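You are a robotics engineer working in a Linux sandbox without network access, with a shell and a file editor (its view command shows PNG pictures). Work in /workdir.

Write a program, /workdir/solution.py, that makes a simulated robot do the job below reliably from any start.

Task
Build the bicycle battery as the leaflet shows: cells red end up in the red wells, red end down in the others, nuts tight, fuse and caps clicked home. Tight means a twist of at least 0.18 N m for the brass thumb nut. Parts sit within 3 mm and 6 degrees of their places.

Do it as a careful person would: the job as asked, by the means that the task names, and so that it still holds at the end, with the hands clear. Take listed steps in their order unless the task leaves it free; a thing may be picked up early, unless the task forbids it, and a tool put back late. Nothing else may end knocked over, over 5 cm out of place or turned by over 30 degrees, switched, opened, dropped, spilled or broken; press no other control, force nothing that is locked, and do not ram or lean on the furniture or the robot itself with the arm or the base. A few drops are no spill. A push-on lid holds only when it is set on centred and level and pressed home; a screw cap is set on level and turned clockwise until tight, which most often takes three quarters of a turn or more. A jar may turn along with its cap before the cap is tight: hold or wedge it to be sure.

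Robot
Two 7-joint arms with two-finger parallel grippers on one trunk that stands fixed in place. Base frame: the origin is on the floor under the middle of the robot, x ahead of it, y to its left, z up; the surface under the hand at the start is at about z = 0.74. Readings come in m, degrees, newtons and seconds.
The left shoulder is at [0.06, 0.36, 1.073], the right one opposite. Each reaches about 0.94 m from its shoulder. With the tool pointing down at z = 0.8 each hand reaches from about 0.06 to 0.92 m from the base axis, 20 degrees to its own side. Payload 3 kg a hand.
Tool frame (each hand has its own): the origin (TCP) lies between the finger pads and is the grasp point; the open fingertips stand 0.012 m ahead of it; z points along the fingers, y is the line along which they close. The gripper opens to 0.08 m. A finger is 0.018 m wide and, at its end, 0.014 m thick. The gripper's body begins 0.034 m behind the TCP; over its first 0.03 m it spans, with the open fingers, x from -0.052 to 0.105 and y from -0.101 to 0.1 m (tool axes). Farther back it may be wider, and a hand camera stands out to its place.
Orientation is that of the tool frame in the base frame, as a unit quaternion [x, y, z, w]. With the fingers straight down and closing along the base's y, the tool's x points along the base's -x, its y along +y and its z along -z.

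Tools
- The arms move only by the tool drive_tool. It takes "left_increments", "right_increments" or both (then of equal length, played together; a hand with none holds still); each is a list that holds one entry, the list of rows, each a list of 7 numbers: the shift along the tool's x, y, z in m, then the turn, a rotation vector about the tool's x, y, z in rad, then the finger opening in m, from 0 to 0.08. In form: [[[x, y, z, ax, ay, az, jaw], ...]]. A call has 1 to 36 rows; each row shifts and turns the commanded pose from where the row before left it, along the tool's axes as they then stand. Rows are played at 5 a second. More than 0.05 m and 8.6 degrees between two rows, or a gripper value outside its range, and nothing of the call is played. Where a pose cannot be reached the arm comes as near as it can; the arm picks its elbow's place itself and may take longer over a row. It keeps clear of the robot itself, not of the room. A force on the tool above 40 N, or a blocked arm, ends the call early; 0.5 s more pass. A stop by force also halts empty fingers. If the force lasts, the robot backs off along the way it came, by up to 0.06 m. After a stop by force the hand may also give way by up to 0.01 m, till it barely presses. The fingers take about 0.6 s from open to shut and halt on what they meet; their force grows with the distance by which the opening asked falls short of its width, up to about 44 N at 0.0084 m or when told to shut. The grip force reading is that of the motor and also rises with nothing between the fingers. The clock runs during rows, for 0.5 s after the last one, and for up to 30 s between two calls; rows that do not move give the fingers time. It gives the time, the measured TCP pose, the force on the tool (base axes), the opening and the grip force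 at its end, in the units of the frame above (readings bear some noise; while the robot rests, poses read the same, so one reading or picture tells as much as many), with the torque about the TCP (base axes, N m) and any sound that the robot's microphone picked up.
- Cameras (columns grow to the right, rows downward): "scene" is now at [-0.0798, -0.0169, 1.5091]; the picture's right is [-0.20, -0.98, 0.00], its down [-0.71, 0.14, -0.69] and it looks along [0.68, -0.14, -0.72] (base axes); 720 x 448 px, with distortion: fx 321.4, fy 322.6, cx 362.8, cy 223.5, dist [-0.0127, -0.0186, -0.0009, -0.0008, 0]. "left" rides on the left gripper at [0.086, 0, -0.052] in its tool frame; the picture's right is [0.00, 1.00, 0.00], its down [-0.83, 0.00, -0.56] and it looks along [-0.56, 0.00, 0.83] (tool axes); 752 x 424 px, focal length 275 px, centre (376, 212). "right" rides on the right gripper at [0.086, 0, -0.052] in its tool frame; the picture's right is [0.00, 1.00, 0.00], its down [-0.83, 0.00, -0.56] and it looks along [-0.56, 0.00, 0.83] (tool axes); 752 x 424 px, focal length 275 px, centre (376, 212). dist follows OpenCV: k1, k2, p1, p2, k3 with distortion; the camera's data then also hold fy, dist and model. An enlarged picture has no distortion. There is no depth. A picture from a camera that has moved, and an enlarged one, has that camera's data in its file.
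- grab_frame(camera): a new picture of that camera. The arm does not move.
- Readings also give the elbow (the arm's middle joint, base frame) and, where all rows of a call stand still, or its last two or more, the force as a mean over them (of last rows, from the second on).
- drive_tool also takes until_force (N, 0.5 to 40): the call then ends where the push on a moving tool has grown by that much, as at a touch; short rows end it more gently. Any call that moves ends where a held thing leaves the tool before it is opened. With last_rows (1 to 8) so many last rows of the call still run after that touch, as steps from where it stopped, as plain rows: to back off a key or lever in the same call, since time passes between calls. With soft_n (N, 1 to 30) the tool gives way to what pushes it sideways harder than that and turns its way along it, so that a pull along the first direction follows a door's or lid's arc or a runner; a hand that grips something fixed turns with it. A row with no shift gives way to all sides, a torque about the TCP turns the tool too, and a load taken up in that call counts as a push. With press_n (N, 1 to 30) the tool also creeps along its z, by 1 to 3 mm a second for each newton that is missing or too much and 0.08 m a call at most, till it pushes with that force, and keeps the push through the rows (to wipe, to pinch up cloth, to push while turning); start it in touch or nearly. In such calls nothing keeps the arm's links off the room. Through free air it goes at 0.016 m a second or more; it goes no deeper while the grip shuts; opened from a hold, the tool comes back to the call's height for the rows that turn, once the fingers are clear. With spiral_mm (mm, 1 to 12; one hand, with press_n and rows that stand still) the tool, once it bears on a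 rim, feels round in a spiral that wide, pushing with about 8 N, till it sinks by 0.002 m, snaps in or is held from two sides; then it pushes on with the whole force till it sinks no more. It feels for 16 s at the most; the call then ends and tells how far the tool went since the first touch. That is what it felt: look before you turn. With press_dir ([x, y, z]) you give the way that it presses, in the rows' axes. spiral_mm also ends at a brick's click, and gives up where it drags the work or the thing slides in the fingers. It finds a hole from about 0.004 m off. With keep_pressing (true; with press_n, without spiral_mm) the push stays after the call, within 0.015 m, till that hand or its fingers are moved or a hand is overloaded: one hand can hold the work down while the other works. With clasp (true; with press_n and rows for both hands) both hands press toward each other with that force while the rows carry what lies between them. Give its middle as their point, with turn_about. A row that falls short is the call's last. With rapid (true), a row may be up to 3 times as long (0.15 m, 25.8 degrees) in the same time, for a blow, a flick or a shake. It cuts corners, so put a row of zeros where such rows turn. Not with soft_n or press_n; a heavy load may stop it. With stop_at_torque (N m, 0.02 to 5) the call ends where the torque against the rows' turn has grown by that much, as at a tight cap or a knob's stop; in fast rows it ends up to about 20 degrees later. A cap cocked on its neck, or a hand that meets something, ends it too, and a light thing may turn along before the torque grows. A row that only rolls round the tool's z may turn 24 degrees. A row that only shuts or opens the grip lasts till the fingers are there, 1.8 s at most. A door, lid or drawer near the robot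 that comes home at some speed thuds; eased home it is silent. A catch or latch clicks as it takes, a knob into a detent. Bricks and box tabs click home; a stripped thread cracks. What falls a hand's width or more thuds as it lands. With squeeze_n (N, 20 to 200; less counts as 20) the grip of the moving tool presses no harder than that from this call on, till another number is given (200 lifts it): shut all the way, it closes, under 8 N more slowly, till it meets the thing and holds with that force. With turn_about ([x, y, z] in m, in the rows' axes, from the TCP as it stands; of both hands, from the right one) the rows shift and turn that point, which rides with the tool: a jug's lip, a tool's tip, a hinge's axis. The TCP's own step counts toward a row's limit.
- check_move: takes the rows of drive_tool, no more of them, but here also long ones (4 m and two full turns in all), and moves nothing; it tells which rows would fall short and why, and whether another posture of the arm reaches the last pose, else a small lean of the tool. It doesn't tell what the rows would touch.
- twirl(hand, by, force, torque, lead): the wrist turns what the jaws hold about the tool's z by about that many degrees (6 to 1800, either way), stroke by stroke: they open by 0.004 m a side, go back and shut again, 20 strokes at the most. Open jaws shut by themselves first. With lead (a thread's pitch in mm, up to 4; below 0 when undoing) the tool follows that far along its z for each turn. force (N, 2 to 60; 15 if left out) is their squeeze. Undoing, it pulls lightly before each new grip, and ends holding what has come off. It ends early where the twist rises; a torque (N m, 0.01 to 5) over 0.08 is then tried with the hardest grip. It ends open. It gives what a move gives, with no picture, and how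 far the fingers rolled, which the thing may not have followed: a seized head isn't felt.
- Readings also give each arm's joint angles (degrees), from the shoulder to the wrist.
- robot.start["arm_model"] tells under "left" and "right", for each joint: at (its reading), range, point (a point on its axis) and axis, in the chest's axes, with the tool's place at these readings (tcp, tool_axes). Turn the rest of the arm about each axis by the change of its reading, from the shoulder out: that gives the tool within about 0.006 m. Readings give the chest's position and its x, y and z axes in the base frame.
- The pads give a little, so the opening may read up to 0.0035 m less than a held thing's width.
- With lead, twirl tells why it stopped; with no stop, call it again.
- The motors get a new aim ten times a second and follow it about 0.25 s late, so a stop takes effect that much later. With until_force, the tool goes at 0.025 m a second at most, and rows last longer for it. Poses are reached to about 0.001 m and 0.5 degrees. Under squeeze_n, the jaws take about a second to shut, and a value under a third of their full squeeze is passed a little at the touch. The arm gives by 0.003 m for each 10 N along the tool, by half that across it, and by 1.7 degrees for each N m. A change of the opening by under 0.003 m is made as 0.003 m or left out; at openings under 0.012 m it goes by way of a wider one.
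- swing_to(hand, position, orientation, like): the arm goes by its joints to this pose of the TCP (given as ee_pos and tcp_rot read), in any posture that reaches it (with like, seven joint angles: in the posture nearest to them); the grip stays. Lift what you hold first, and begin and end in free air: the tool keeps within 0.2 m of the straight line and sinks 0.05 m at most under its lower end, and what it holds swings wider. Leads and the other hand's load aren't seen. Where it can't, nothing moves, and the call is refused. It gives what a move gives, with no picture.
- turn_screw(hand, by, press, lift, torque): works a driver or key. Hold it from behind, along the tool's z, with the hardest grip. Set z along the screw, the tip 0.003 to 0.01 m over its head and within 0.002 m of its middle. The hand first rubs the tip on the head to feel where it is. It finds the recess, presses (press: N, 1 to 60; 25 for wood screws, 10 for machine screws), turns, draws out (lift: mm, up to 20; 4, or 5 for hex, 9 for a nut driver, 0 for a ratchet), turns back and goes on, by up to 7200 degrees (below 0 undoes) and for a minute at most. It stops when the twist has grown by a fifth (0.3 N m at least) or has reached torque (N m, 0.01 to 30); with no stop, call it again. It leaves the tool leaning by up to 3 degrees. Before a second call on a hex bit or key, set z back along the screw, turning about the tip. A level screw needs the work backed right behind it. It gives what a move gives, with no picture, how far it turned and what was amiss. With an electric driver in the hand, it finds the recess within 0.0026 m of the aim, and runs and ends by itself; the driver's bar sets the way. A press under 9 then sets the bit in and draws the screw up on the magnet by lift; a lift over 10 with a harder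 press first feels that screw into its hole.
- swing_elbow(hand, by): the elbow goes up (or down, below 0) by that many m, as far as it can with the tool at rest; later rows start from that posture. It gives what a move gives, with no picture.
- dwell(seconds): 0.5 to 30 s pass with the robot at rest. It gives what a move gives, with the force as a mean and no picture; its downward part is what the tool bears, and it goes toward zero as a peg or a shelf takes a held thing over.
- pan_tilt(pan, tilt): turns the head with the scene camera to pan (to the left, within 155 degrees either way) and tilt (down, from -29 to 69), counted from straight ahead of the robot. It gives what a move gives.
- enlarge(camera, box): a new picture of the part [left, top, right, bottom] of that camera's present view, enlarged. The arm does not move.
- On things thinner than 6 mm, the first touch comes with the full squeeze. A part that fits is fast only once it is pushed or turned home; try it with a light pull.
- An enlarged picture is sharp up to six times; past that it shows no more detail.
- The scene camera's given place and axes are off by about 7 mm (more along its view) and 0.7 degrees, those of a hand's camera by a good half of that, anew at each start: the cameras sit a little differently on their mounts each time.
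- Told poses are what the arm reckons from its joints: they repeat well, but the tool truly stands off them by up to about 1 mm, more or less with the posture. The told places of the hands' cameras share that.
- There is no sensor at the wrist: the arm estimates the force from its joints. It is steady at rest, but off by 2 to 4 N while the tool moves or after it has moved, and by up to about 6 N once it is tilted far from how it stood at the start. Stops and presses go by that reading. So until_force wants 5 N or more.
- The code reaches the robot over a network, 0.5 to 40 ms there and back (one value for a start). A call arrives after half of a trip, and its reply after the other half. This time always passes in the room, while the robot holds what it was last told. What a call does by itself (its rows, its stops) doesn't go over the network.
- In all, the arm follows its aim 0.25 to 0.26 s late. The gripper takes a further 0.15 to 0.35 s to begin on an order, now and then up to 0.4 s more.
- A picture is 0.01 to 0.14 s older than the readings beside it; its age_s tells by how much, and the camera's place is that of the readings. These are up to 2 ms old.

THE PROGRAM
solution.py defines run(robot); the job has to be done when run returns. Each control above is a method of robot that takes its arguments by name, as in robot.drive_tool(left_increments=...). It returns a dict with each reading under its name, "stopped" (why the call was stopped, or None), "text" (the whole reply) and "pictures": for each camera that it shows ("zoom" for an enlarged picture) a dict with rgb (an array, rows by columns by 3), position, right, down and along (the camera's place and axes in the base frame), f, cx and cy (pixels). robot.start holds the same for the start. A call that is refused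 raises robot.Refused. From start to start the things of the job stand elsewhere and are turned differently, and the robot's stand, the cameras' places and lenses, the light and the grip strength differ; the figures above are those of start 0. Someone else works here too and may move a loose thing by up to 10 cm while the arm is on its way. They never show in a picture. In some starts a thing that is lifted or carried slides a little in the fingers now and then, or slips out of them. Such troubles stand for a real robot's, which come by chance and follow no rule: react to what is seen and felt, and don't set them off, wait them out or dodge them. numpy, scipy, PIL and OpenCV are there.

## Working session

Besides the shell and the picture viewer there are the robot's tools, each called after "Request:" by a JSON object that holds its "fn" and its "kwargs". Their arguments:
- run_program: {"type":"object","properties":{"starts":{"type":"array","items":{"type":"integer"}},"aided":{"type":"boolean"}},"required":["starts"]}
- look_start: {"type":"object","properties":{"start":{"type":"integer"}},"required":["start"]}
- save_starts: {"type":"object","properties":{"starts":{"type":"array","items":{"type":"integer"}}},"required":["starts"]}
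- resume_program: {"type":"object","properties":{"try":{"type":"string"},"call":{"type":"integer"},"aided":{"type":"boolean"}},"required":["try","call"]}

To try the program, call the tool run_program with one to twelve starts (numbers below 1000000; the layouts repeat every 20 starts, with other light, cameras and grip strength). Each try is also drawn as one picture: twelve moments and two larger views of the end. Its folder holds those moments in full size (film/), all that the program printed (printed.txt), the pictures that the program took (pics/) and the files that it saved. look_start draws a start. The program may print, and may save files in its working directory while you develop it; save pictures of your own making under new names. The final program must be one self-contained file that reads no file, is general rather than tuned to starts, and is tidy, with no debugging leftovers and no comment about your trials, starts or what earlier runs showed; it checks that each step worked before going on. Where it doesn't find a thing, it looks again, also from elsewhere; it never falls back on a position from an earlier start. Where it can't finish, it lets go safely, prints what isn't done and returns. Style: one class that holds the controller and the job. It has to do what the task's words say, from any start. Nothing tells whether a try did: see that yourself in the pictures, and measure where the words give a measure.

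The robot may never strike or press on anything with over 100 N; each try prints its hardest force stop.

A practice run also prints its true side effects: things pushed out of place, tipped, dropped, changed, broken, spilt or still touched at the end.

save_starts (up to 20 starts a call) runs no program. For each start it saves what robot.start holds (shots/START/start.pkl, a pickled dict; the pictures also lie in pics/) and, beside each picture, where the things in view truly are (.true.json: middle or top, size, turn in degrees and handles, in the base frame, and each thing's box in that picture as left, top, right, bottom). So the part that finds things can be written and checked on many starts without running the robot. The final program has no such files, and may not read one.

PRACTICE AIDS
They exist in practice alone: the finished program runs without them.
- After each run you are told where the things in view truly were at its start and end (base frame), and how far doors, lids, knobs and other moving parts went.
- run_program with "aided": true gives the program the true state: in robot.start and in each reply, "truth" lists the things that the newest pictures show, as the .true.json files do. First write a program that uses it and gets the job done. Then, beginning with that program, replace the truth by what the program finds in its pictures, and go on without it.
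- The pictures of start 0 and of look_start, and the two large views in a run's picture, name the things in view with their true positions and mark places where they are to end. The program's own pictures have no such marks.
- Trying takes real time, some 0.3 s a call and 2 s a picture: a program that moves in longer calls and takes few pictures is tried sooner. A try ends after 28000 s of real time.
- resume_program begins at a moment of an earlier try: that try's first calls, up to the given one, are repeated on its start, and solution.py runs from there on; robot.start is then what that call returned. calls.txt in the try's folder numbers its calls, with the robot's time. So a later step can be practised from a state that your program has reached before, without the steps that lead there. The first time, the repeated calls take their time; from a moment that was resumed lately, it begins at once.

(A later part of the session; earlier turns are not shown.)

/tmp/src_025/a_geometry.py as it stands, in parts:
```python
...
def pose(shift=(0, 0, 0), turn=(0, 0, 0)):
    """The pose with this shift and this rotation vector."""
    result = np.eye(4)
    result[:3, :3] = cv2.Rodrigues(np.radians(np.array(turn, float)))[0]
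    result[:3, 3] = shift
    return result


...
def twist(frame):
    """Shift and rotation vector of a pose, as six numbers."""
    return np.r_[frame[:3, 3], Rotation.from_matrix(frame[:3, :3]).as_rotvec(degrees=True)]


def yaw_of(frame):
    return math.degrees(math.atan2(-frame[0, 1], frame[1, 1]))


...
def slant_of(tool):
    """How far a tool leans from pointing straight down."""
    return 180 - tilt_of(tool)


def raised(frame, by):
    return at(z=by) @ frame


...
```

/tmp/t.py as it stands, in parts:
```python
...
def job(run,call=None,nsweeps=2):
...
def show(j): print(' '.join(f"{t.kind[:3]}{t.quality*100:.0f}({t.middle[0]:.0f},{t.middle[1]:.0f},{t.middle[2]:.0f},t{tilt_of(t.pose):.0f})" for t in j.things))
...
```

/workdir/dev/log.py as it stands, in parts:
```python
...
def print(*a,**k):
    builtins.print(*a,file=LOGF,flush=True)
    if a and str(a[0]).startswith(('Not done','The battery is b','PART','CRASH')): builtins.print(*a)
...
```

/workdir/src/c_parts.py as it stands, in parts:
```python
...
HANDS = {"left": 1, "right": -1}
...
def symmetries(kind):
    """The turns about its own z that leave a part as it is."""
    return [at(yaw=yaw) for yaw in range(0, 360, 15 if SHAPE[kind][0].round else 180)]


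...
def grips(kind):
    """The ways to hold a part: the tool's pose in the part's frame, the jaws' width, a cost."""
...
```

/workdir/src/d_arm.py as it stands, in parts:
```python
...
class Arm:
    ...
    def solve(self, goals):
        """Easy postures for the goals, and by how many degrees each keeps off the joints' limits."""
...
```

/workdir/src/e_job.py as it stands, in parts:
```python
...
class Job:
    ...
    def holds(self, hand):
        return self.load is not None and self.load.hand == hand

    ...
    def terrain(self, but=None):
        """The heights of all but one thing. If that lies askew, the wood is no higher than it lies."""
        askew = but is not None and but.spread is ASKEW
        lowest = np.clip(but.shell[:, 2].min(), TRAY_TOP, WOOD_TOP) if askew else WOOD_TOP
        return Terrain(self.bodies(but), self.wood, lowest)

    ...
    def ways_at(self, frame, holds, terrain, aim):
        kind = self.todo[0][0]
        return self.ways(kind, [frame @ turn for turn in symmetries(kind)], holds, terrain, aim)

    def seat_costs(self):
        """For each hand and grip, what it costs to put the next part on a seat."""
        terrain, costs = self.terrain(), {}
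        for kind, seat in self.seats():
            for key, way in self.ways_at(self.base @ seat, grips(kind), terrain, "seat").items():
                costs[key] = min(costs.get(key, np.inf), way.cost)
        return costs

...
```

View /workdir/v/a.png

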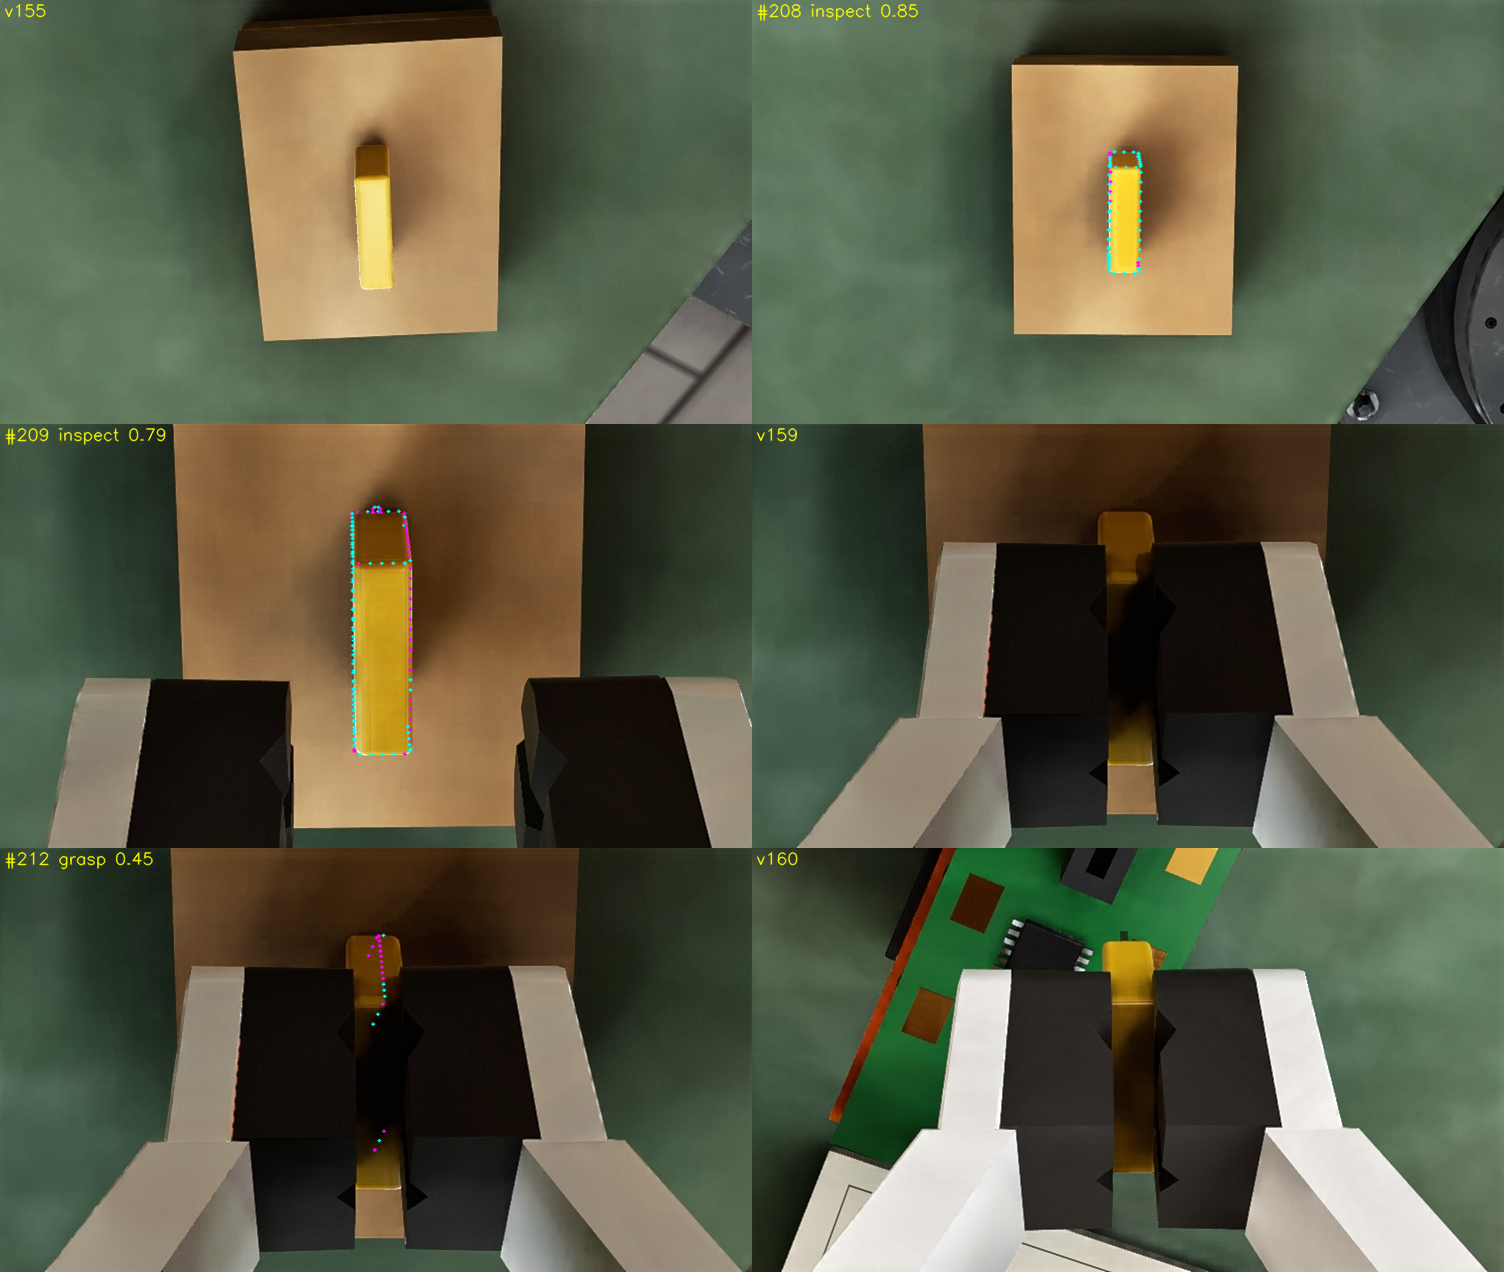

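```bash
cd /workdir; for d in runs/02[0-6]*; do awk -v d=$d '/GRASP fuse/{f=1; print d, substr($0,1,100)} f&&/fit#.*(grasp|measure_load)/{printf " %s:%s,%s", substr($2,1,1),$4,$5} /DONE fuse|^fuse:/{if(f)print "\n   -> " substr($0,1,50); f=0}' $d/log.txt; done | cut -c1-330
```

```text
runs/026_start103 [748s c473] GRASP fuse left at [ 343.69 -174.32  742.51] tilt 90 slant 45 grip [ 0.    0.   17.89] q
 g:s=0.92,n=151 m:s=0.93,n=150 m:s=0.74,n=84 m:s=0.96,n=84
   -> [781s c493] DONE fuse 15 base [683.27  64.28] -106
runs/026_start104 [558s c353] GRASP fuse right at [388.51 -58.24 742.67] tilt 90 slant 0 grip [ 0.   0.  12.8] q [ 30.
 g:s=0.95,n=137runs/026_start104 [591s c366] GRASP fuse right at [501.94  -0.05 743.07] tilt 90 slant 45 grip [ 0.    0.   17.89] q [
 g:s=0.99,n=149 m:s=0.93,n=149 m:s=0.73,n=81 m:s=0.57,n=158 m:s=0.55,n=157 m:s=0.93,n=92
   -> [633s c390] DONE fuse 15 base [636.98 -82.28] -134
runs/026_start105 [553s c353] GRASP fuse right at [ 505.66 -111.95  762.22] tilt 2 slant 2 grip [ 0.  0. 20.] q [  9. 
 g:s=0.34,n=110 g:s=0.18,n=112 g:s=0.15,n=114 m:s=0.58,n=110 m:s=0.82,n=110 m:s=0.97,n=76
   -> [605s c388] DONE fuse 15 base [666.73 -95.96] -175
runs/026_start106 [598s c386] GRASP fuse right at [463.3    1.06 759.88] tilt 1 slant 24 grip [ 0.    0.   23.25] q [ 
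 g:s=0.22,n=9 g:s=0.27,n=11 g:s=0.45,n=22 m:s=0.14,n=14 m:s=0.23,n=13 m:s=0.14,n=36 m:s=0.31,n=13 m:s=0.27,n=37 m:s=0.50,n=10 m:s=0.19,n=47 m:s=0.14,n=49 m:s=0.22,n=18 m:s=0.25,n=59 m:s=0.17,n=18
   -> fuse: there is no place for it
runs/026_start107 [651s c405] GRASP fuse right at [306.86 -45.76 743.  ] tilt 90 slant 20 grip [ 0.  0. 10.] q [ 16.  
 g:s=0.91,n=137runs/026_start107 [693s c421] GRASP fuse left at [353.06 252.3  742.66] tilt 90 slant 45 grip [ 0.    0.   17.89] q [-
 g:s=0.92,n=148 m:s=0.92,n=148 m:s=0.84,n=105
   -> [731s c445] DONE fuse 15 base [536.5   -8.19] -173
runs/026_start108 [824s c488] GRASP fuse right at [ 448.45 -281.03  742.79] tilt 90 slant 0 grip [ 0.   0.  12.8] q [ 
 g:s=0.85,n=91runs/026_start108 [868s c504] GRASP fuse left at [474.64  61.98 742.63] tilt 90 slant 45 grip [ 0.    0.   17.89] q [ 
 g:s=0.93,n=149 m:s=0.93,n=150 m:s=0.82,n=87
   -> [911s c530] DONE fuse 15 base [739.81  33.74] -84.
runs/026_start109 [558s c353] GRASP fuse right at [ 349.19 -199.31  742.02] tilt 90 slant 0 grip [ 0.   0.  12.8] q [ 
 g:s=0.98,n=137runs/026_start109 [594s c368] GRASP fuse right at [430.91  87.28 742.83] tilt 90 slant 45 grip [ 0.    0.   17.89] q [
 g:s=0.98,n=151 m:s=0.90,n=151 m:s=0.78,n=83 m:s=0.61,n=158 m:s=0.67,n=159 m:s=0.94,n=93
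   -> [630s c392] DONE fuse 15 base [634.59 -63.22] 87.3
runs/026_start110 [686s c425] GRASP fuse right at [472.89 -69.33 742.82] tilt 90 slant 20 grip [ 0.  0. 10.] q [ 42.  
 g:s=0.90,n=144runs/026_start110 [721s c438] GRASP fuse right at [383.55 140.38 743.28] tilt 90 slant 45 grip [ 0.    0.   17.89] q [
 g:s=0.97,n=160 m:s=0.89,n=160 m:s=0.88,n=100
   -> [761s c462] DONE fuse 15 base [558.7   -3.61] 100.awk: fatal: cannot open file `runs/020_start0/log.txt' for reading: No such file or directory
awk: fatal: cannot open file `runs/021_start61/log.txt' for reading: No such file or directory
awk: fatal: cannot open file `runs/021_start62/log.txt' for reading: No such file or directory
awk: fatal: cannot open file `runs/022_start64/log.txt' for reading: No such file or directory
awk: fatal: cannot open file `runs/022_start65/log.txt' for reading: No such file or directory
awk: fatal: cannot open file `runs/022_start67/log.txt' for reading: No such file or directory
awk: fatal: cannot open file `runs/022_start69/log.txt' for reading: No such file or directory
awk: fatal: cannot open file `runs/023_start71/log.txt' for reading: No such file or directory
awk: fatal: cannot open file `runs/023_start73/log.txt' for reading: No such file or directory
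awk: fatal: cannot open file `runs/023_start74/log.txt' for reading: No such file or directory
awk: fatal: cannot open file `runs/023_start78/log.txt' for reading: No such file or directory
awk: fatal: cannot open file `runs/024_start63/log.txt' for reading: No such file or directory
awk: fatal: cannot open file `runs/024_start66/log.txt' for reading: No such file or directory
awk: fatal: cannot open file `runs/024_start70/log.txt' for reading: No such file or directory
awk: fatal: cannot open file `runs/025_start83/log.txt' for reading: No such file or directory
awk: fatal: cannot open file `runs/025_start86/log.txt' for reading: No such file or directory
awk: fatal: cannot open file `runs/025_start88/log.txt' for reading: No such file or directory
awk: fatal: cannot open file `runs/025_start92/log.txt' for reading: No such file or directory
```

```bash
cd /workdir; cp dev/oj.py /tmp/t.py; cat >> /tmp/t.py <<'E'
j=job('026_start106',377); show(j)
thing=[t for t in j.things if t.kind=='fuse'][0]; print(thing.pose, yaw_of(thing.pose))
onward=j.seat_costs(); holds=grips('fuse')
picks=j.ways_at(thing.pose,holds,j.terrain(thing),'take')
for k,w in sorted(picks.items(),key=lambda kw:kw[1].cost+onward.get(kw[0],99))[:12]: print(k,'%.1f'%w.cost,'%.1f'%onward.get(k,99),'slant %.0f'%slant_of(w.tool),'lift %.1f'%w.lift,twist(holds[k[1]].tool).round(1))
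for h in HANDS:
  for i in (0,): print(h,i,picks.get((h,i)) and picks[h,i].cost,onward.get((h,i)))
  for t in symmetries('fuse'):
    tool=thing.pose@t@holds[0].tool; print(h,j.arm[h].solve([tool,raised(tool,965-tool[2,3])]))
E
python3 /tmp/t.py
```

```text
lea100(935,88,875,t58) cov100(843,-257,793,t0) nut100(561,177,746,t0) fus100(464,0,761,t2) cap100(446,-268,747,t0) cap100(586,70,747,t0) nut100(454,81,746,t0)
[[ -0.48  -0.88  -0.   464.1 ]
 [  0.88  -0.48  -0.04   0.51]
 [  0.03  -0.02   1.   748.33]
 [  0.     0.     0.     1.  ]] 118.65492967774307
('left', 45) 1.5 0.3 slant 2 lift 2.3 [  0.   0.  20.   0. 180.   0.]
('right', 45) 2.5 0.7 slant 2 lift 2.3 [  0.   0.  20.   0. 180.   0.]
('left', 47) 4.4 3.8 slant 10 lift 1.7 [  0.    0.   21.7   0.  168.    0. ]
('right', 46) 5.3 4.1 slant 10 lift 1.7 [   0.     0.    21.7   -0.  -168.    -0. ]
('left', 46) 5.8 3.8 slant 14 lift 2.0 [   0.     0.    21.7   -0.  -168.    -0. ]
('right', 47) 6.8 4.2 slant 14 lift 2.0 [  0.    0.   21.7   0.  168.    0. ]
('right', 48) 8.4 7.6 slant 22 lift 0.9 [   0.     0.    23.3   -0.  -156.    -0. ]
('left', 49) 8.2 8.2 slant 22 lift 0.9 [  0.    0.   23.3   0.  156.    0. ]
('right', 49) 11.8 8.6 slant 26 lift 1.0 [  0.    0.   23.3   0.  156.    0. ]
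('left', 48) 10.8 9.6 slant 26 lift 1.0 [   0.     0.    23.3   -0.  -156.    -0. ]
('right', 50) 11.5 15.4 slant 34 lift 0.0 [   0.     0.    24.7   -0.  -144.    -0. ]
('left', 50) 14.7 16.0 slant 38 lift 2.0 [   0.     0.    24.7   -0.  -144.    -0. ]
left 0 None 2.1768893415879607
left (array([[  43.34,   31.26,   -1.42,  126.24,   -2.21,   23.75, -107.19],
       [  42.27,    7.13,   -0.19,  126.03,   -2.16,   48.09, -107.8 ]]), array([47.76, 47.97]))
left (array([[ 43.34,  31.27,  -1.42, 126.22,  -2.21,  23.76,  72.81],
       [ 42.27,   7.14,  -0.19, 126.01,  -2.16,  48.09,  72.21]]), array([46.19, 46.79]))
right 0 None 1.7999147814106649
right (array([[  40.07,   30.92,    1.46,  128.05,    1.97,   19.58, -169.22],
       [  41.23,    6.06,    0.16,  128.2 ,    1.98,   44.28, -168.7 ]]), array([39.78, 40.3 ]))
right (array([[ 40.08,  30.92,   1.46, 128.05,   1.97,  19.57,  10.79],
       [ 41.24,   6.05,   0.16, 128.21,   1.98,  44.28,  11.31]]), array([45.95, 45.79]))
```

```bash
cd /workdir; awk '/GRASP fuse/{f=1} f{print} /DONE fuse/{exit}' runs/026_start105/log.txt | cut -c1-300; cat runs/026_start105/printed.txt | tail -5; grep -n "stopped in row" runs/026_start105/log.txt | grep -v "as much as was asked\|amount asked" | cut -c1-300
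```

```text
[553s c353] GRASP fuse right at [ 505.66 -111.95  762.22] tilt 2 slant 2 grip [ 0.  0. 20.] q [  9.  29.  16. 134. -28.  18.  43.]
      play c354 grasp right ok=True {'squeeze_n': 40} z=770.8 err=[0.1 0.  0.1] rot=[-0.12 -0.   -0.46] F=[-0.3, 1.4, 0.7] T=[-0.29, -0.11, 0.05] jaw=18.1/31N None
      fit#182 grasp v136 s=0.34 n=110 d=[-0.14 -0.17 -0.2 ] r=[ 0.08 -0.01 -0.16]
      fit#183 grasp v136 s=0.18 n=112 d=[-0.36 -0.19  0.03] r=[ 0.02 -0.18 -6.3 ]
      fit#184 grasp v136 s=0.15 n=114 d=[-0.08 -0.27 -0.03] r=[-0.    0.06  1.96]
[557s c356] INSERT fuse [0. 0.] cost 1.2 lift 0.0 slant 0 held [ 0.42 -0.68  1.56]
      fit#185 measure_load v137 s=0.58 n=110 d=[-0.86 -0.13 -0.05] r=[-0.03 -0.07  0.01]
      fit#186 measure_load v137 s=0.82 n=110 d=[-0.87  0.44 -1.24] r=[-4.81 -0.3   0.09]
      fit#187 locate_battery v138 s=0.75 n=796 d=[-0.26  0.01  0.05] r=[ 0.03  0.01 -0.14]
      fit#188 locate_battery v138 s=0.97 n=316 d=[-0.05  0.19 -0.1 ] r=[-0.01 -0.01 -0.01]
      play c361 lower right ok=True {'until_force': 10} z=860.0 err=[-0.29  0.51 -0.71] rot=[ 0.15 -0.24 -0.25] F=[0.0, 0.7, 0.8] T=[0.04, 0.0, 0.16] jaw=18.1/31N None
      fit#189 locate_battery v139 s=0.81 n=710 d=[0.21 0.25 0.5 ] r=[ 0.03  0.01 -0.  ]
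      fit#190 locate_battery v139 s=0.98 n=235 d=[-0.1   0.34 -0.05] r=[0.   0.   0.01]
      play c367 push_in right ok=False {'until_force': 18} z=854.5 err=[ 0.55  0.31 20.39] rot=[ 0.18 -0.24  0.32] F=[0.6, 0.3, 0.9] T=[-0.13, 0.07, 0.16] jaw=18.1/31N stopped in row 9 (right hand): the force on the tool changed by as much as was asked; the 
      fit#191 measure_load v140 s=0.97 n=76 d=[-0.08  0.01 -0.02] r=[ 0.02  0.01 -0.01]
      fit#192 height_over_seat v141 s=0.63 n=91 d=[0.16 0.03 3.57] r=[-0.16 -0.02 -0.03]
      fit#193 height_over_seat v141 s=0.62 n=98 d=[ 0.17 -0.05  0.36] r=[-0.18  0.01 -0.04]
      fit#194 height_over_seat v141 s=0.56 n=95 d=[-0.4   1.37 -0.68] r=[-1.37  7.69 11.96]
      fit#195 height_over_seat v141 s=0.76 n=103 d=[1.11 0.4  0.47] r=[-3.24 11.89  0.27]
      fit#196 height_over_seat v141 s=0.71 n=106 d=[-0.07  0.32  0.38] r=[-2.78 -9.49 -2.94]
      fit#197 height_over_seat v141 s=0.45 n=102 d=[-1.01  0.91 -0.07] r=[ -2.43  -7.93 -11.89]
[578s c373]    swing right [-12.6, 32.6, 40.1, 100.8, -19.1, 53.2, -60.9] -> [19.8, 26.2, 2.9, 101.1, 4.9, 51.5, -75.7]
      fit#198 locate_battery v142 s=0.86 n=786 d=[-0.34 -0.26 -0.04] r=[-0.07  0.04  0.01]
      fit#199 locate_battery v142 s=0.93 n=310 d=[-0.16  0.01  0.01] r=[ 0.01 -0.01  0.08]
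      play c376 press right ok=False {'until_force': 24} z=863.0 err=[ 0.75  0.84 26.6 ] rot=[ 0.08 -0.08 -0.06] F=[1.4, 1.7, 0.7] T=[-0.16, 0.06, 0.17] jaw=0.0/23N stopped in row 27 (right hand): the force on the tool changed by as much as was asked; the
      fit#200 height_over_seat v143 s=0.77 n=90 d=[0.86 0.42 3.29] r=[-0.12 -0.    0.13]
      fit#201 height_over_seat v143 s=0.79 n=90 d=[0.87 0.36 0.09] r=[-0.14  0.    0.14]
      fit#202 locate_battery v144 s=0.92 n=776 d=[0.54 0.06 0.05] r=[-0.08  0.01  0.1 ]
      fit#203 locate_battery v144 s=0.94 n=309 d=[ 0.01 -0.22  0.21] r=[0.   0.01 0.01]
      play c381 press right ok=False {'until_force': 30} z=862.6 err=[ 0.22  0.24 26.2 ] rot=[ 0.09 -0.24 -0.12] F=[0.5, 0.6, 2.3] T=[-0.02, 0.09, 0.14] jaw=0.0/24N stopped in row 29 (right hand): the force on the tool changed by as much as was asked; the
      fit#204 height_over_seat v145 s=0.93 n=91 d=[-0.38  0.37  3.53] r=[-0.17  0.16  0.1 ]
      fit#205 height_over_seat v145 s=0.90 n=96 d=[-0.35  0.3   0.32] r=[-0.18  0.22  0.08]
      fit#206 locate_battery v146 s=0.91 n=781 d=[-0.19  0.09 -0.11] r=[-0.1   0.04 -0.15]
      fit#207 locate_battery v146 s=0.92 n=311 d=[-0.14 -0.15  0.16] r=[-0.    0.    0.05]
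      >> ['heard: snap', 'stops so far: 1, the hardest at 43 N']
      play c386 press right ok=False {'until_force': 36} z=858.7 err=[ 1.33  0.8  22.3 ] rot=[0.48 0.18 0.03] F=[0.7, 1.4, 4.7] T=[-0.26, 0.2, 0.25] jaw=10.1/0N stopped in row 28 (right hand): the force on the tool passed its limit at 43 N (the readin
      >> ['stops so far: 1, the hardest at 43 N']
      fit#208 height_over_seat v147 s=0.80 n=86 d=[0.9  0.29 0.75] r=[ 0.18 -0.14  0.04]
      fit#209 height_over_seat v147 s=0.43 n=98 d=[0.87 0.34 0.43] r=[ 0.05 -0.15  0.07]
[605s c388] DONE fuse 15 base [666.73 -95.96] -175.2
The battery is built.
340:      play c386 press right ok=False {'until_force': 36} z=858.7 err=[ 1.33  0.8  22.3 ] rot=[0.48 0.18 0.03] F=[0.7, 1.4, 4.7] T=[-0.26, 0.2, 0.25] jaw=10.1/0N stopped in row 28 (right hand): the force on the tool passed its limit at 43 N (the readin
```

```bash
cd /workdir; grep -n -B14 -A6 "^spacer:\|^board:\|^nut:" runs/026_start110/log.txt | cut -c1-250 | grep -v "^--" | head -90
```

```text
243-      play c272 lower right ok=True {'until_force': 7} z=779.1 err=[ 0.07  0.53 -0.09] rot=[ 0.12 -0.13  0.03] F=[-2.1, -0.8, -0.6] T=[0.18, -0.26, 0.01] jaw=27.6/0N None
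244-[430s c272] GRASP spacer right at [367.21 303.97 758.19] tilt 0 slant 0 grip [ 0.  0. 39.] q [ 47.  58.  24.  77. -27.  50.  19.]
245-      play c273 grasp right ok=True {'squeeze_n': 30} z=779.2 err=[0.  0.  0.1] rot=[-0. -0. -0.] F=[-2.4, -1.0, -0.7] T=[0.2, -0.31, 0.0] jaw=14.8/26N None
246-      fit#146 grasp v103 s=1.00 n=98 d=[-0.3  -0.2   0.28] r=[-0.09 -0.12  0.03]
247-[434s c275] INSERT spacer [-74.   0.] cost 2.7 lift 22.1 slant 0 held [ 0.75  0.03 -0.28]
248-      fit#147 measure_load v104 s=0.99 n=89 d=[-0.09  0.02  0.01] r=[0.02 0.06 0.  ]
249-      fit#148 locate_battery v105 s=0.78 n=449 d=[-0.79  1.33  0.14] r=[0.01 0.01 0.44]
250-      fit#149 locate_battery v105 s=0.87 n=245 d=[-0.03 -0.16  0.01] r=[0.   0.   0.02]
251-      play c279 lower right ok=True {'until_force': 10} z=904.2 err=[ 0.09 -0.02 -0.52] rot=[ 0.17 -0.05 -0.22] F=[-1.9, 0.0, -1.6] T=[-0.04, -0.11, 0.13] jaw=14.8/27N None
252-      fit#150 locate_battery v106 s=0.76 n=355 d=[ 0.42 -0.24  0.03] r=[ 0.01 -0.   -0.05]
253-      fit#151 locate_battery v106 s=0.89 n=209 d=[-0.08 -0.05 -0.01] r=[-0.   -0.01  0.06]
254-      play c281 push_in right ok=True {'until_force': 7} z=830.8 err=[-0.45  0.52 -0.04] rot=[ 0.01 -0.04  0.25] F=[-1.2, -0.3, 0.6] T=[0.01, -0.17, 0.14] jaw=14.8/26N None
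255-      fit#152 height_over_seat v107 s=0.99 n=100 d=[-0.25 -0.67  2.56] r=[ 0.12 -0.38  0.  ]
256-      fit#153 height_over_seat v107 s=0.36 n=101 d=[ 0.2  -0.17 -1.72] r=[ 0.36  0.04 -0.  ]
257:spacer: it doesn't go down
258-[460s c302] identify 13s missing {'spacer': 1} base (array([558.15,  -5.38]), 99.8)
259-      lea62(840,99) boa95(664,-2) hol73(465,-366) cov71(758,-254) nut95(356,35) cap95(442,63) fus90(472,-71) nut90(440,242) cap83(348,-100)
260-[478s c312]    swing right [-9.6, 27.4, 39.1, 69.4, -12.5, 108.0, 12.2] -> [17.6, 23.1, 0.6, 69.6, 1.3, 107.0, 3.4]
261-[484s c321] identify 30s missing {} base (array([558.15,  -5.39]), 99.8)
262-      lea66(841,87) boa95(664,-2) hol73(465,-366) cov71(758,-254) nut96(441,243) nut95(356,35) cap95(442,63) fus90(472,-71) cap83(348,-100) spa53(572,390)
263-      fit#154 locate_battery v136 s=0.80 n=658 d=[ 1.1   0.38 -0.51] r=[-0.01  0.01  0.17]
377-      play c347 push_in right ok=True {'until_force': 7} z=831.0 err=[-0.26 -0.87  0.61] rot=[ 0.2  -0.24  0.08] F=[-2.1, -1.3, -0.7] T=[0.11, -0.24, 0.12] jaw=51.3/30N None
378-      fit#260 height_over_seat v144 s=0.94 n=328 d=[ 0.53 -1.01  0.7 ] r=[ 0.02  0.07 -0.25]
379-      fit#261 height_over_seat v144 s=0.26 n=352 d=[ 0.21 -1.39  1.73] r=[ 0.1  -0.27  0.25]
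380-[563s c350] DONE holder 13 base [558.43  -3.12] 100.3
381-      fit#262 inspect v145 s=0.98 n=451 d=[ 0.68  1.46 -1.27] r=[0.35 0.28 0.27]
382-      play c353 lower right ok=True {'until_force': 10} z=787.7 err=[ 1.28  0.63 -0.14] rot=[-0.    0.26  0.08] F=[-2.8, -0.5, -1.4] T=[-0.01, -0.23, 0.08] jaw=33.8/0N None
383-      fit#263 inspect v146 s=0.52 n=890 d=[ 0.02 -0.    0.03] r=[-0.15  0.04  0.02]
384-      fit#264 inspect v146 s=0.23 n=814 d=[-0.79 -0.1   0.94] r=[ 2.55  0.82 -0.11]
385-      fit#265 inspect v146 s=0.19 n=913 d=[-1.78  0.22 -0.88] r=[ 2.75 -0.08 -0.1 ]
386-      fit#266 inspect v146 s=0.19 n=894 d=[-0.33  0.27 -0.61] r=[ 0.17 -1.59  0.29]
387-      fit#267 inspect v146 s=0.20 n=891 d=[ 0.54 -0.19  0.62] r=[-1.72  0.96 -0.21]
388-      play c355 lower right ok=True {'until_force': 7} z=763.0 err=[-0.28 -0.68  0.13] rot=[0.03 0.11 0.1 ] F=[-0.8, 0.5, 0.0] T=[-0.02, -0.11, -0.01] jaw=33.8/0N None
389-[574s c355] GRASP board right at [664.9   -0.72 744.37] tilt 1 slant 0 grip [ 0.   0.  22.5] q [  14.   54.   20.   86.  -23.   45. -131.]
390-      play c356 grasp right ok=True {'squeeze_n': 30} z=763.1 err=[0.1 0.  0.1] rot=[-0. -0.  0.] F=[-0.8, 0.4, 0.0] T=[-0.03, -0.12, 0.0] jaw=0.0/5N None
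391:board: the jaws didn't take it
392-[595s c376] identify 11s missing {} base (array([557.87,  -3.21]), 100.2)
393-      lea66(841,85) boa96(653,82) cov71(759,-253) cap96(442,63) fus92(472,-72) nut91(440,242) nut88(356,35) cap84(347,-103)
394-      fit#268 inspect v161 s=0.97 n=452 d=[-0.14  3.17  0.04] r=[0.65 0.02 0.37]
395-      play c380 lower right ok=True {'until_force': 10} z=787.9 err=[ 0.54  0.8  -0.12] rot=[0.13 0.   0.12] F=[-4.4, -1.0, 0.3] T=[0.12, -0.55, 0.16] jaw=34.0/0N None
396-      fit#269 inspect v162 s=0.95 n=893 d=[-0.05  0.   -0.31] r=[0.1  0.06 0.03]
397-      play c382 lower right ok=True {'until_force': 7} z=762.8 err=[ 0.25 -0.73  0.09] rot=[0.2  0.11 0.15] F=[-3.6, -2.2, -0.8] T=[0.22, -0.4, 0.11] jaw=34.0/0N None
778-      fit#582 inspect v222 s=0.75 n=414 d=[-0.42 -0.06  1.21] r=[ 0.02 -0.    0.  ]
779-      fit#583 inspect v222 s=0.77 n=414 d=[ 0.09 -0.06 -0.03] r=[ 0.19 -0.33  0.  ]
780-      fit#584 inspect v222 s=0.77 n=414 d=[-3.64 -1.06 -0.72] r=[-19.78  -0.31   0.11]
781-      fit#585 inspect v222 s=0.76 n=414 d=[ 3.79  0.94 -0.7 ] r=[20.16 -0.29 -0.1 ]
782-      fit#586 inspect v222 s=0.77 n=414 d=[ 0.53 -1.76 -0.17] r=[ 0.19 -9.29  0.03]
783-      fit#587 inspect v222 s=0.77 n=414 d=[-0.37  1.64 -0.18] r=[ 0.21  8.64 -0.03]
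784-      play c577 lower right ok=True {'until_force': 7} z=754.5 err=[-0.02 -0.53 -0.33] rot=[-0.36  0.09  0.05] F=[-0.9, -1.5, -1.8] T=[0.17, -0.02, 0.08] jaw=35.7/0N None
785-[960s c577] GRASP nut right at [439.22 243.43 747.38] tilt 0 slant 0 grip [ 0.   0.  13.5] q [ 72.  56. -17.  83.  22.  44.  31.]
786-      play c578 grasp right ok=True {'squeeze_n': 40} z=754.6 err=[-0.1  0.   0.1] rot=[0. 0. 0.] F=[-1.0, -1.2, -1.5] T=[0.15, -0.04, 0.07] jaw=23.0/38N None
787-      fit#588 grasp v223 s=0.81 n=167 d=[ 0.2  -0.35 -0.25] r=[ 0.26 -0.03  0.  ]
788-[964s c580] INSERT nut [74.  0.] cost 1.1 lift 0.0 slant 1 held [-0.29  0.1   0.02]
789-      fit#589 measure_load v224 s=0.80 n=161 d=[-0.01 -0.04 -0.05] r=[ 0.02  0.14 -0.  ]
790-      fit#590 measure_load v224 s=0.90 n=160 d=[-1.5  -1.11 -1.17] r=[ 1.2   0.17 -0.01]
791-      fit#591 locate_battery v225 s=0.33 n=436 d=[ 0.64 -2.67  0.26] r=[ 0.    0.01 -0.7 ]
792:nut: the battery is not where it was seen
793-[980s c592] identify 2s missing {} base (array([555.28, -10.54]), 92.1)
794-      lea65(841,85) cap95(442,62) cap81(347,-103)
795-[980s c592] INSERT nut [74.  0.] cost 1.2 lift 0.0 slant 2 held [-1.88  0.07  1.2 ]
796-      fit#592 measure_load v233 s=0.91 n=162 d=[-0.   -0.01 -0.  ] r=[-0.01  0.11 -0.  ]
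797-      fit#593 locate_battery v234 s=0.70 n=424 d=[ 1.04  2.56 -0.16] r=[0.   0.   0.12]
798-      fit#594 locate_battery v234 s=0.89 n=80 d=[-0.38 -0.34 -0.09] r=[ 0.02  0.01 -0.16]
```

```bash
cd /workdir; for r in 110 104 105 109 107; do echo "== $r"; dev/nuts 026_start$r | cut -c1-400 | grep -v "^$" | head -9; done; sed -n 263,272p runs/026_start110/log.txt | cut -c1-200
```

```text
== 110
[809s c488] GRASP nut right at [356.52  36.3  746.84] tilt 0 slant 0 grip [ 0.   0.  13.5] q [ 60.  29.  -6. 136.  10.  16. -14.]
[813s c491] INSERT nut [-74.   0.] cost 1.1 lift 0.0 slant 1 held [-0.11  0.08  0.55]
 z875.6 tw-0.02 y100.3 | z873.8 tw0.08 y100.8 | z872.6 tw-0.09 y100.4 | z871.9 tw-0.07 y99.6 | z870.9 tw0.02 y98.8 | z870.2 tw0.03 y98.3 | z869.4 tw0.02 y96.9 | STOPz868.7 tw0.53 y95.9 |
[944s c572] DONE nut 17 base [551.96  -6.85] 95.9
[960s c577] GRASP nut right at [439.22 243.43 747.38] tilt 0 slant 0 grip [ 0.   0.  13.5] q [ 72.  56. -17.  83.  22.  44.  31.]
[964s c580] INSERT nut [74.  0.] cost 1.1 lift 0.0 slant 1 held [-0.29  0.1   0.02]
nut: the battery is not where it was seen
[980s c592] INSERT nut [74.  0.] cost 1.2 lift 0.0 slant 2 held [-1.88  0.07  1.2 ]
 z875.2 tw-0.01 y92.5 | z874.6 tw-0.03 y92.7 | z872.3 tw-0.01 y93.2 | z871.8 tw0.01 y93.6 | z870.8 tw-0.02 y94.0 | z869.9 tw-0.04 y94.6 | z869.6 tw-0.10 y95.1 | STOPz868.8 tw0.54 y95.4 |
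== 104
[677s c416] GRASP nut right at [470.33  89.63 746.99] tilt 0 slant 0 grip [ 0.   0.  13.5] q [ 56.  40.  -8. 112.  11.  29.  -5.]
[681s c419] INSERT nut [-74.   0.] cost 1.1 lift 0.0 slant 1 held [-0.33 -0.14  0.5 ]
 z875.3 tw0.05 y-135.0 | z874.5 tw0.02 y-134.4 | z873.2 tw-0.01 y-134.8 | z873.1 tw0.00 y-135.5 | z871.6 tw0.04 y-136.2 | z871.0 tw0.03 y-136.3 | z869.3 tw0.07 y-138.6 | STOPz869.5 tw0.24 y-139.2 |
[810s c495] DONE nut 17 base [638.54 -81.63] -139.2
[821s c500] GRASP nut right at [478.17 180.97 747.48] tilt 0 slant 0 grip [ 0.   0.  13.5] q [56. 50. -5. 92.  6. 38.  3.]
[825s c503] INSERT nut [74.  0.] cost 1.1 lift 0.0 slant 0 held [ 0.51 -0.14  0.27]
 z876.1 tw0.00 y-139.2 | z875.9 tw0.02 y-138.7 | z873.9 tw0.01 y-138.4 | z873.9 tw0.02 y-138.4 | z872.3 tw0.03 y-138.2 | z871.5 tw0.01 y-138.0 | z870.0 tw-0.01 y-137.3 | STOPz869.7 tw0.38 y-137.0 |
[953s c578] DONE nut 18 base [638.99 -81.62] -137.0
== 105
[652s c414] GRASP nut right at [528.45 167.7  746.7 ] tilt 0 slant 0 grip [ 0.   0.  13.5] q [49. 53. -1. 85.  2. 42.  2.]
[655s c417] INSERT nut [74.  0.] cost 1.1 lift 0.0 slant 1 held [-0.03  0.34  0.47]
 z874.9 tw0.02 y-175.3 | z873.9 tw-0.04 y-174.8 | z873.2 tw-0.03 y-174.4 | z871.3 tw-0.02 y-174.4 | z871.8 tw0.00 y-173.6 | z870.4 tw0.00 y-173.6 | STOPz869.7 tw0.02 y-173.7 | STOPz869.6 tw0.19 y-173.5 | STOPz869.3 tw0.26 y-174.1 |
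[799s c507] DONE nut 17 base [664.46 -96.25] -174.1
[813s c512] GRASP nut right at [516.81 -47.32 747.05] tilt 0 slant 0 grip [ 0.   0.  13.5] q [ 40.  34.  -5. 124.   7.  22.  60.]
[817s c515] INSERT nut [-74.   0.] cost 1.1 lift 0.0 slant 0 held [-0.71  0.32  0.59]
 z875.3 tw-0.14 y-174.3 | z874.2 tw0.02 y-174.9 | z872.5 tw-0.03 y-175.7 | z871.6 tw0.14 y-175.9 | STOPz872.1 tw0.01 y-175.7 | z870.4 tw-0.11 y-175.8 | z869.6 tw-0.01 y-175.7 | STOPz868.5 tw0.22 y-176.1 |
[951s c594] DONE nut 18 base [662.65 -98.63] -176.1
== 109
[674s c418] GRASP nut right at [367.83 203.22 746.65] tilt 0 slant 0 grip [ 0.   0.  13.5] q [ 46.  46.  16. 103. -20.  34.  14.]
[678s c421] INSERT nut [-74.   0.] cost 1.0 lift 0.0 slant 0 held [ 0.39 -0.03  0.6 ]
 z875.1 tw0.01 y87.2 | z873.8 tw0.00 y87.3 | z872.5 tw-0.03 y87.2 | z871.9 tw0.08 y87.3 | z870.5 tw-0.04 y87.0 | z869.9 tw-0.06 y87.3 | z869.9 tw0.01 y87.2 | STOPz869.2 tw0.24 y87.0 |
[809s c501] DONE nut 17 base [632.93 -61.7 ] 87.0
[820s c506] GRASP nut right at [505.16 159.09 746.58] tilt 0 slant 0 grip [ 0.   0.  13.5] q [ 38.  51.  13.  92. -16.  39.  14.]
[824s c509] INSERT nut [74.  0.] cost 1.1 lift 0.0 slant 0 held [ 0.54 -0.04  0.23]
 z874.9 tw0.13 y86.9 | z873.5 tw0.09 y86.9 | z872.7 tw-0.02 y87.3 | z871.2 tw0.14 y87.5 | z871.3 tw-0.03 y87.4 | z870.1 tw-0.03 y87.7 | z869.2 tw-0.04 y88.0 | STOPz869.2 tw0.32 y88.2 |
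[956s c589] DONE nut 18 base [632.7 -59.8] 88.2
== 107
[774s c471] GRASP nut left at [393.14 159.47 747.21] tilt 0 slant 0 grip [ 0.   0.  13.5] q [ 44.  22.  -6. 154.  29.   5. -21.]
[778s c474] INSERT nut [74.  0.] cost 2.4 lift 0.0 slant 0 held [ 0.09 -0.    0.06]
 z875.8 tw-0.21 y-173.5 | STOPz876.0 tw0.03 y-174.9 | STOPz875.3 tw0.01 y-174.9 | STOPz876.1 tw0.01 y-175.1 | STOPz876.0 tw0.13 y-175.1 | STOPz874.7 tw-0.03 y-175.1 | STOPz875.4 tw0.01 y-175.2 | STOPz875.9 tw-0.09 y-175.4 | STOPz875.4 tw0.01 y-175.4 | STOPz876.0 tw-0.02 y-175.6 | STOPz875.6 tw0.02 y-175.9 | STOPz876.6 tw0.05 y-176.1 | STOPz875.5 tw0.12 y-176.1 | STOPz875.3 tw0.02 y-176.2 | STOPz87
nut: it doesn't get tight
 z873.8 tw-0.01 y-176.4 | z873.6 tw0.00 y-176.0 | z871.8 tw0.00 y-175.7 | z871.2 tw0.06 y-175.4 | z870.8 tw-0.02 y-175.9 | z869.6 tw-0.02 y-175.3 | STOPz869.8 tw0.34 y-174.2 |
[1102s c729] DONE nut 17 base [540.14  -7.44] -174.2
[1113s c734] GRASP nut right at [290.19  98.83 746.74] tilt 0 slant 0 grip [ 0.   0.  13.5] q [ 66.  31.  -2. 132.   4.  17.  -0.]
[1117s c737] INSERT nut [-74.   0.] cost 1.1 lift 0.0 slant 0 held [-0.38  0.    0.4 ]
 z875.0 tw-0.03 y-175.0 | z874.3 tw-0.04 y-175.0 | z872.9 tw-0.02 y-175.5 | z872.4 tw-0.04 y-175.7 | z870.7 tw-0.03 y-176.3 | z870.4 tw0.01 y-176.1 | z868.3 tw0.00 y-176.8 | STOPz868.8 tw0.53 y-177.3 |
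      fit#154 locate_battery v136 s=0.80 n=658 d=[ 1.1   0.38 -0.51] r=[-0.01  0.01  0.17]
      fit#155 locate_battery v136 s=0.79 n=240 d=[ 0.02  0.21 -0.06] r=[ 0.01  0.01 -0.07]
      fit#156 height_over_seat v137 s=0.92 n=66 d=[-0.26  0.55 -0.51] r=[-0.02  0.39  0.  ]
      fit#157 height_over_seat v137 s=0.00 n=0 d=[0. 0. 0.] r=[ 0.  0. -0.]
      fit#158 height_over_seat v138 s=0.92 n=66 d=[-0.23  0.56 -0.43] r=[-0.02  0.38  0.  ]
      fit#159 height_over_seat v138 s=0.10 n=83 d=[-0.07 -0.12  0.73] r=[ 0.02 -0.12 -0.  ]
[516s c325] DONE spacer 12 base [559.25  -5.01] 100.0
      fit#160 inspect v139 s=0.71 n=307 d=[ 0.2  -0.33 -3.31] r=[-2.02  1.33  0.07]
      fit#161 inspect v139 s=0.70 n=307 d=[ 4.05 -1.69 -3.85] r=[-21.66   1.37  -0.17]
      fit#162 inspect v139 s=0.76 n=347 d=[-3.38  0.23 -3.27] r=[14.76  1.53  0.37]
```

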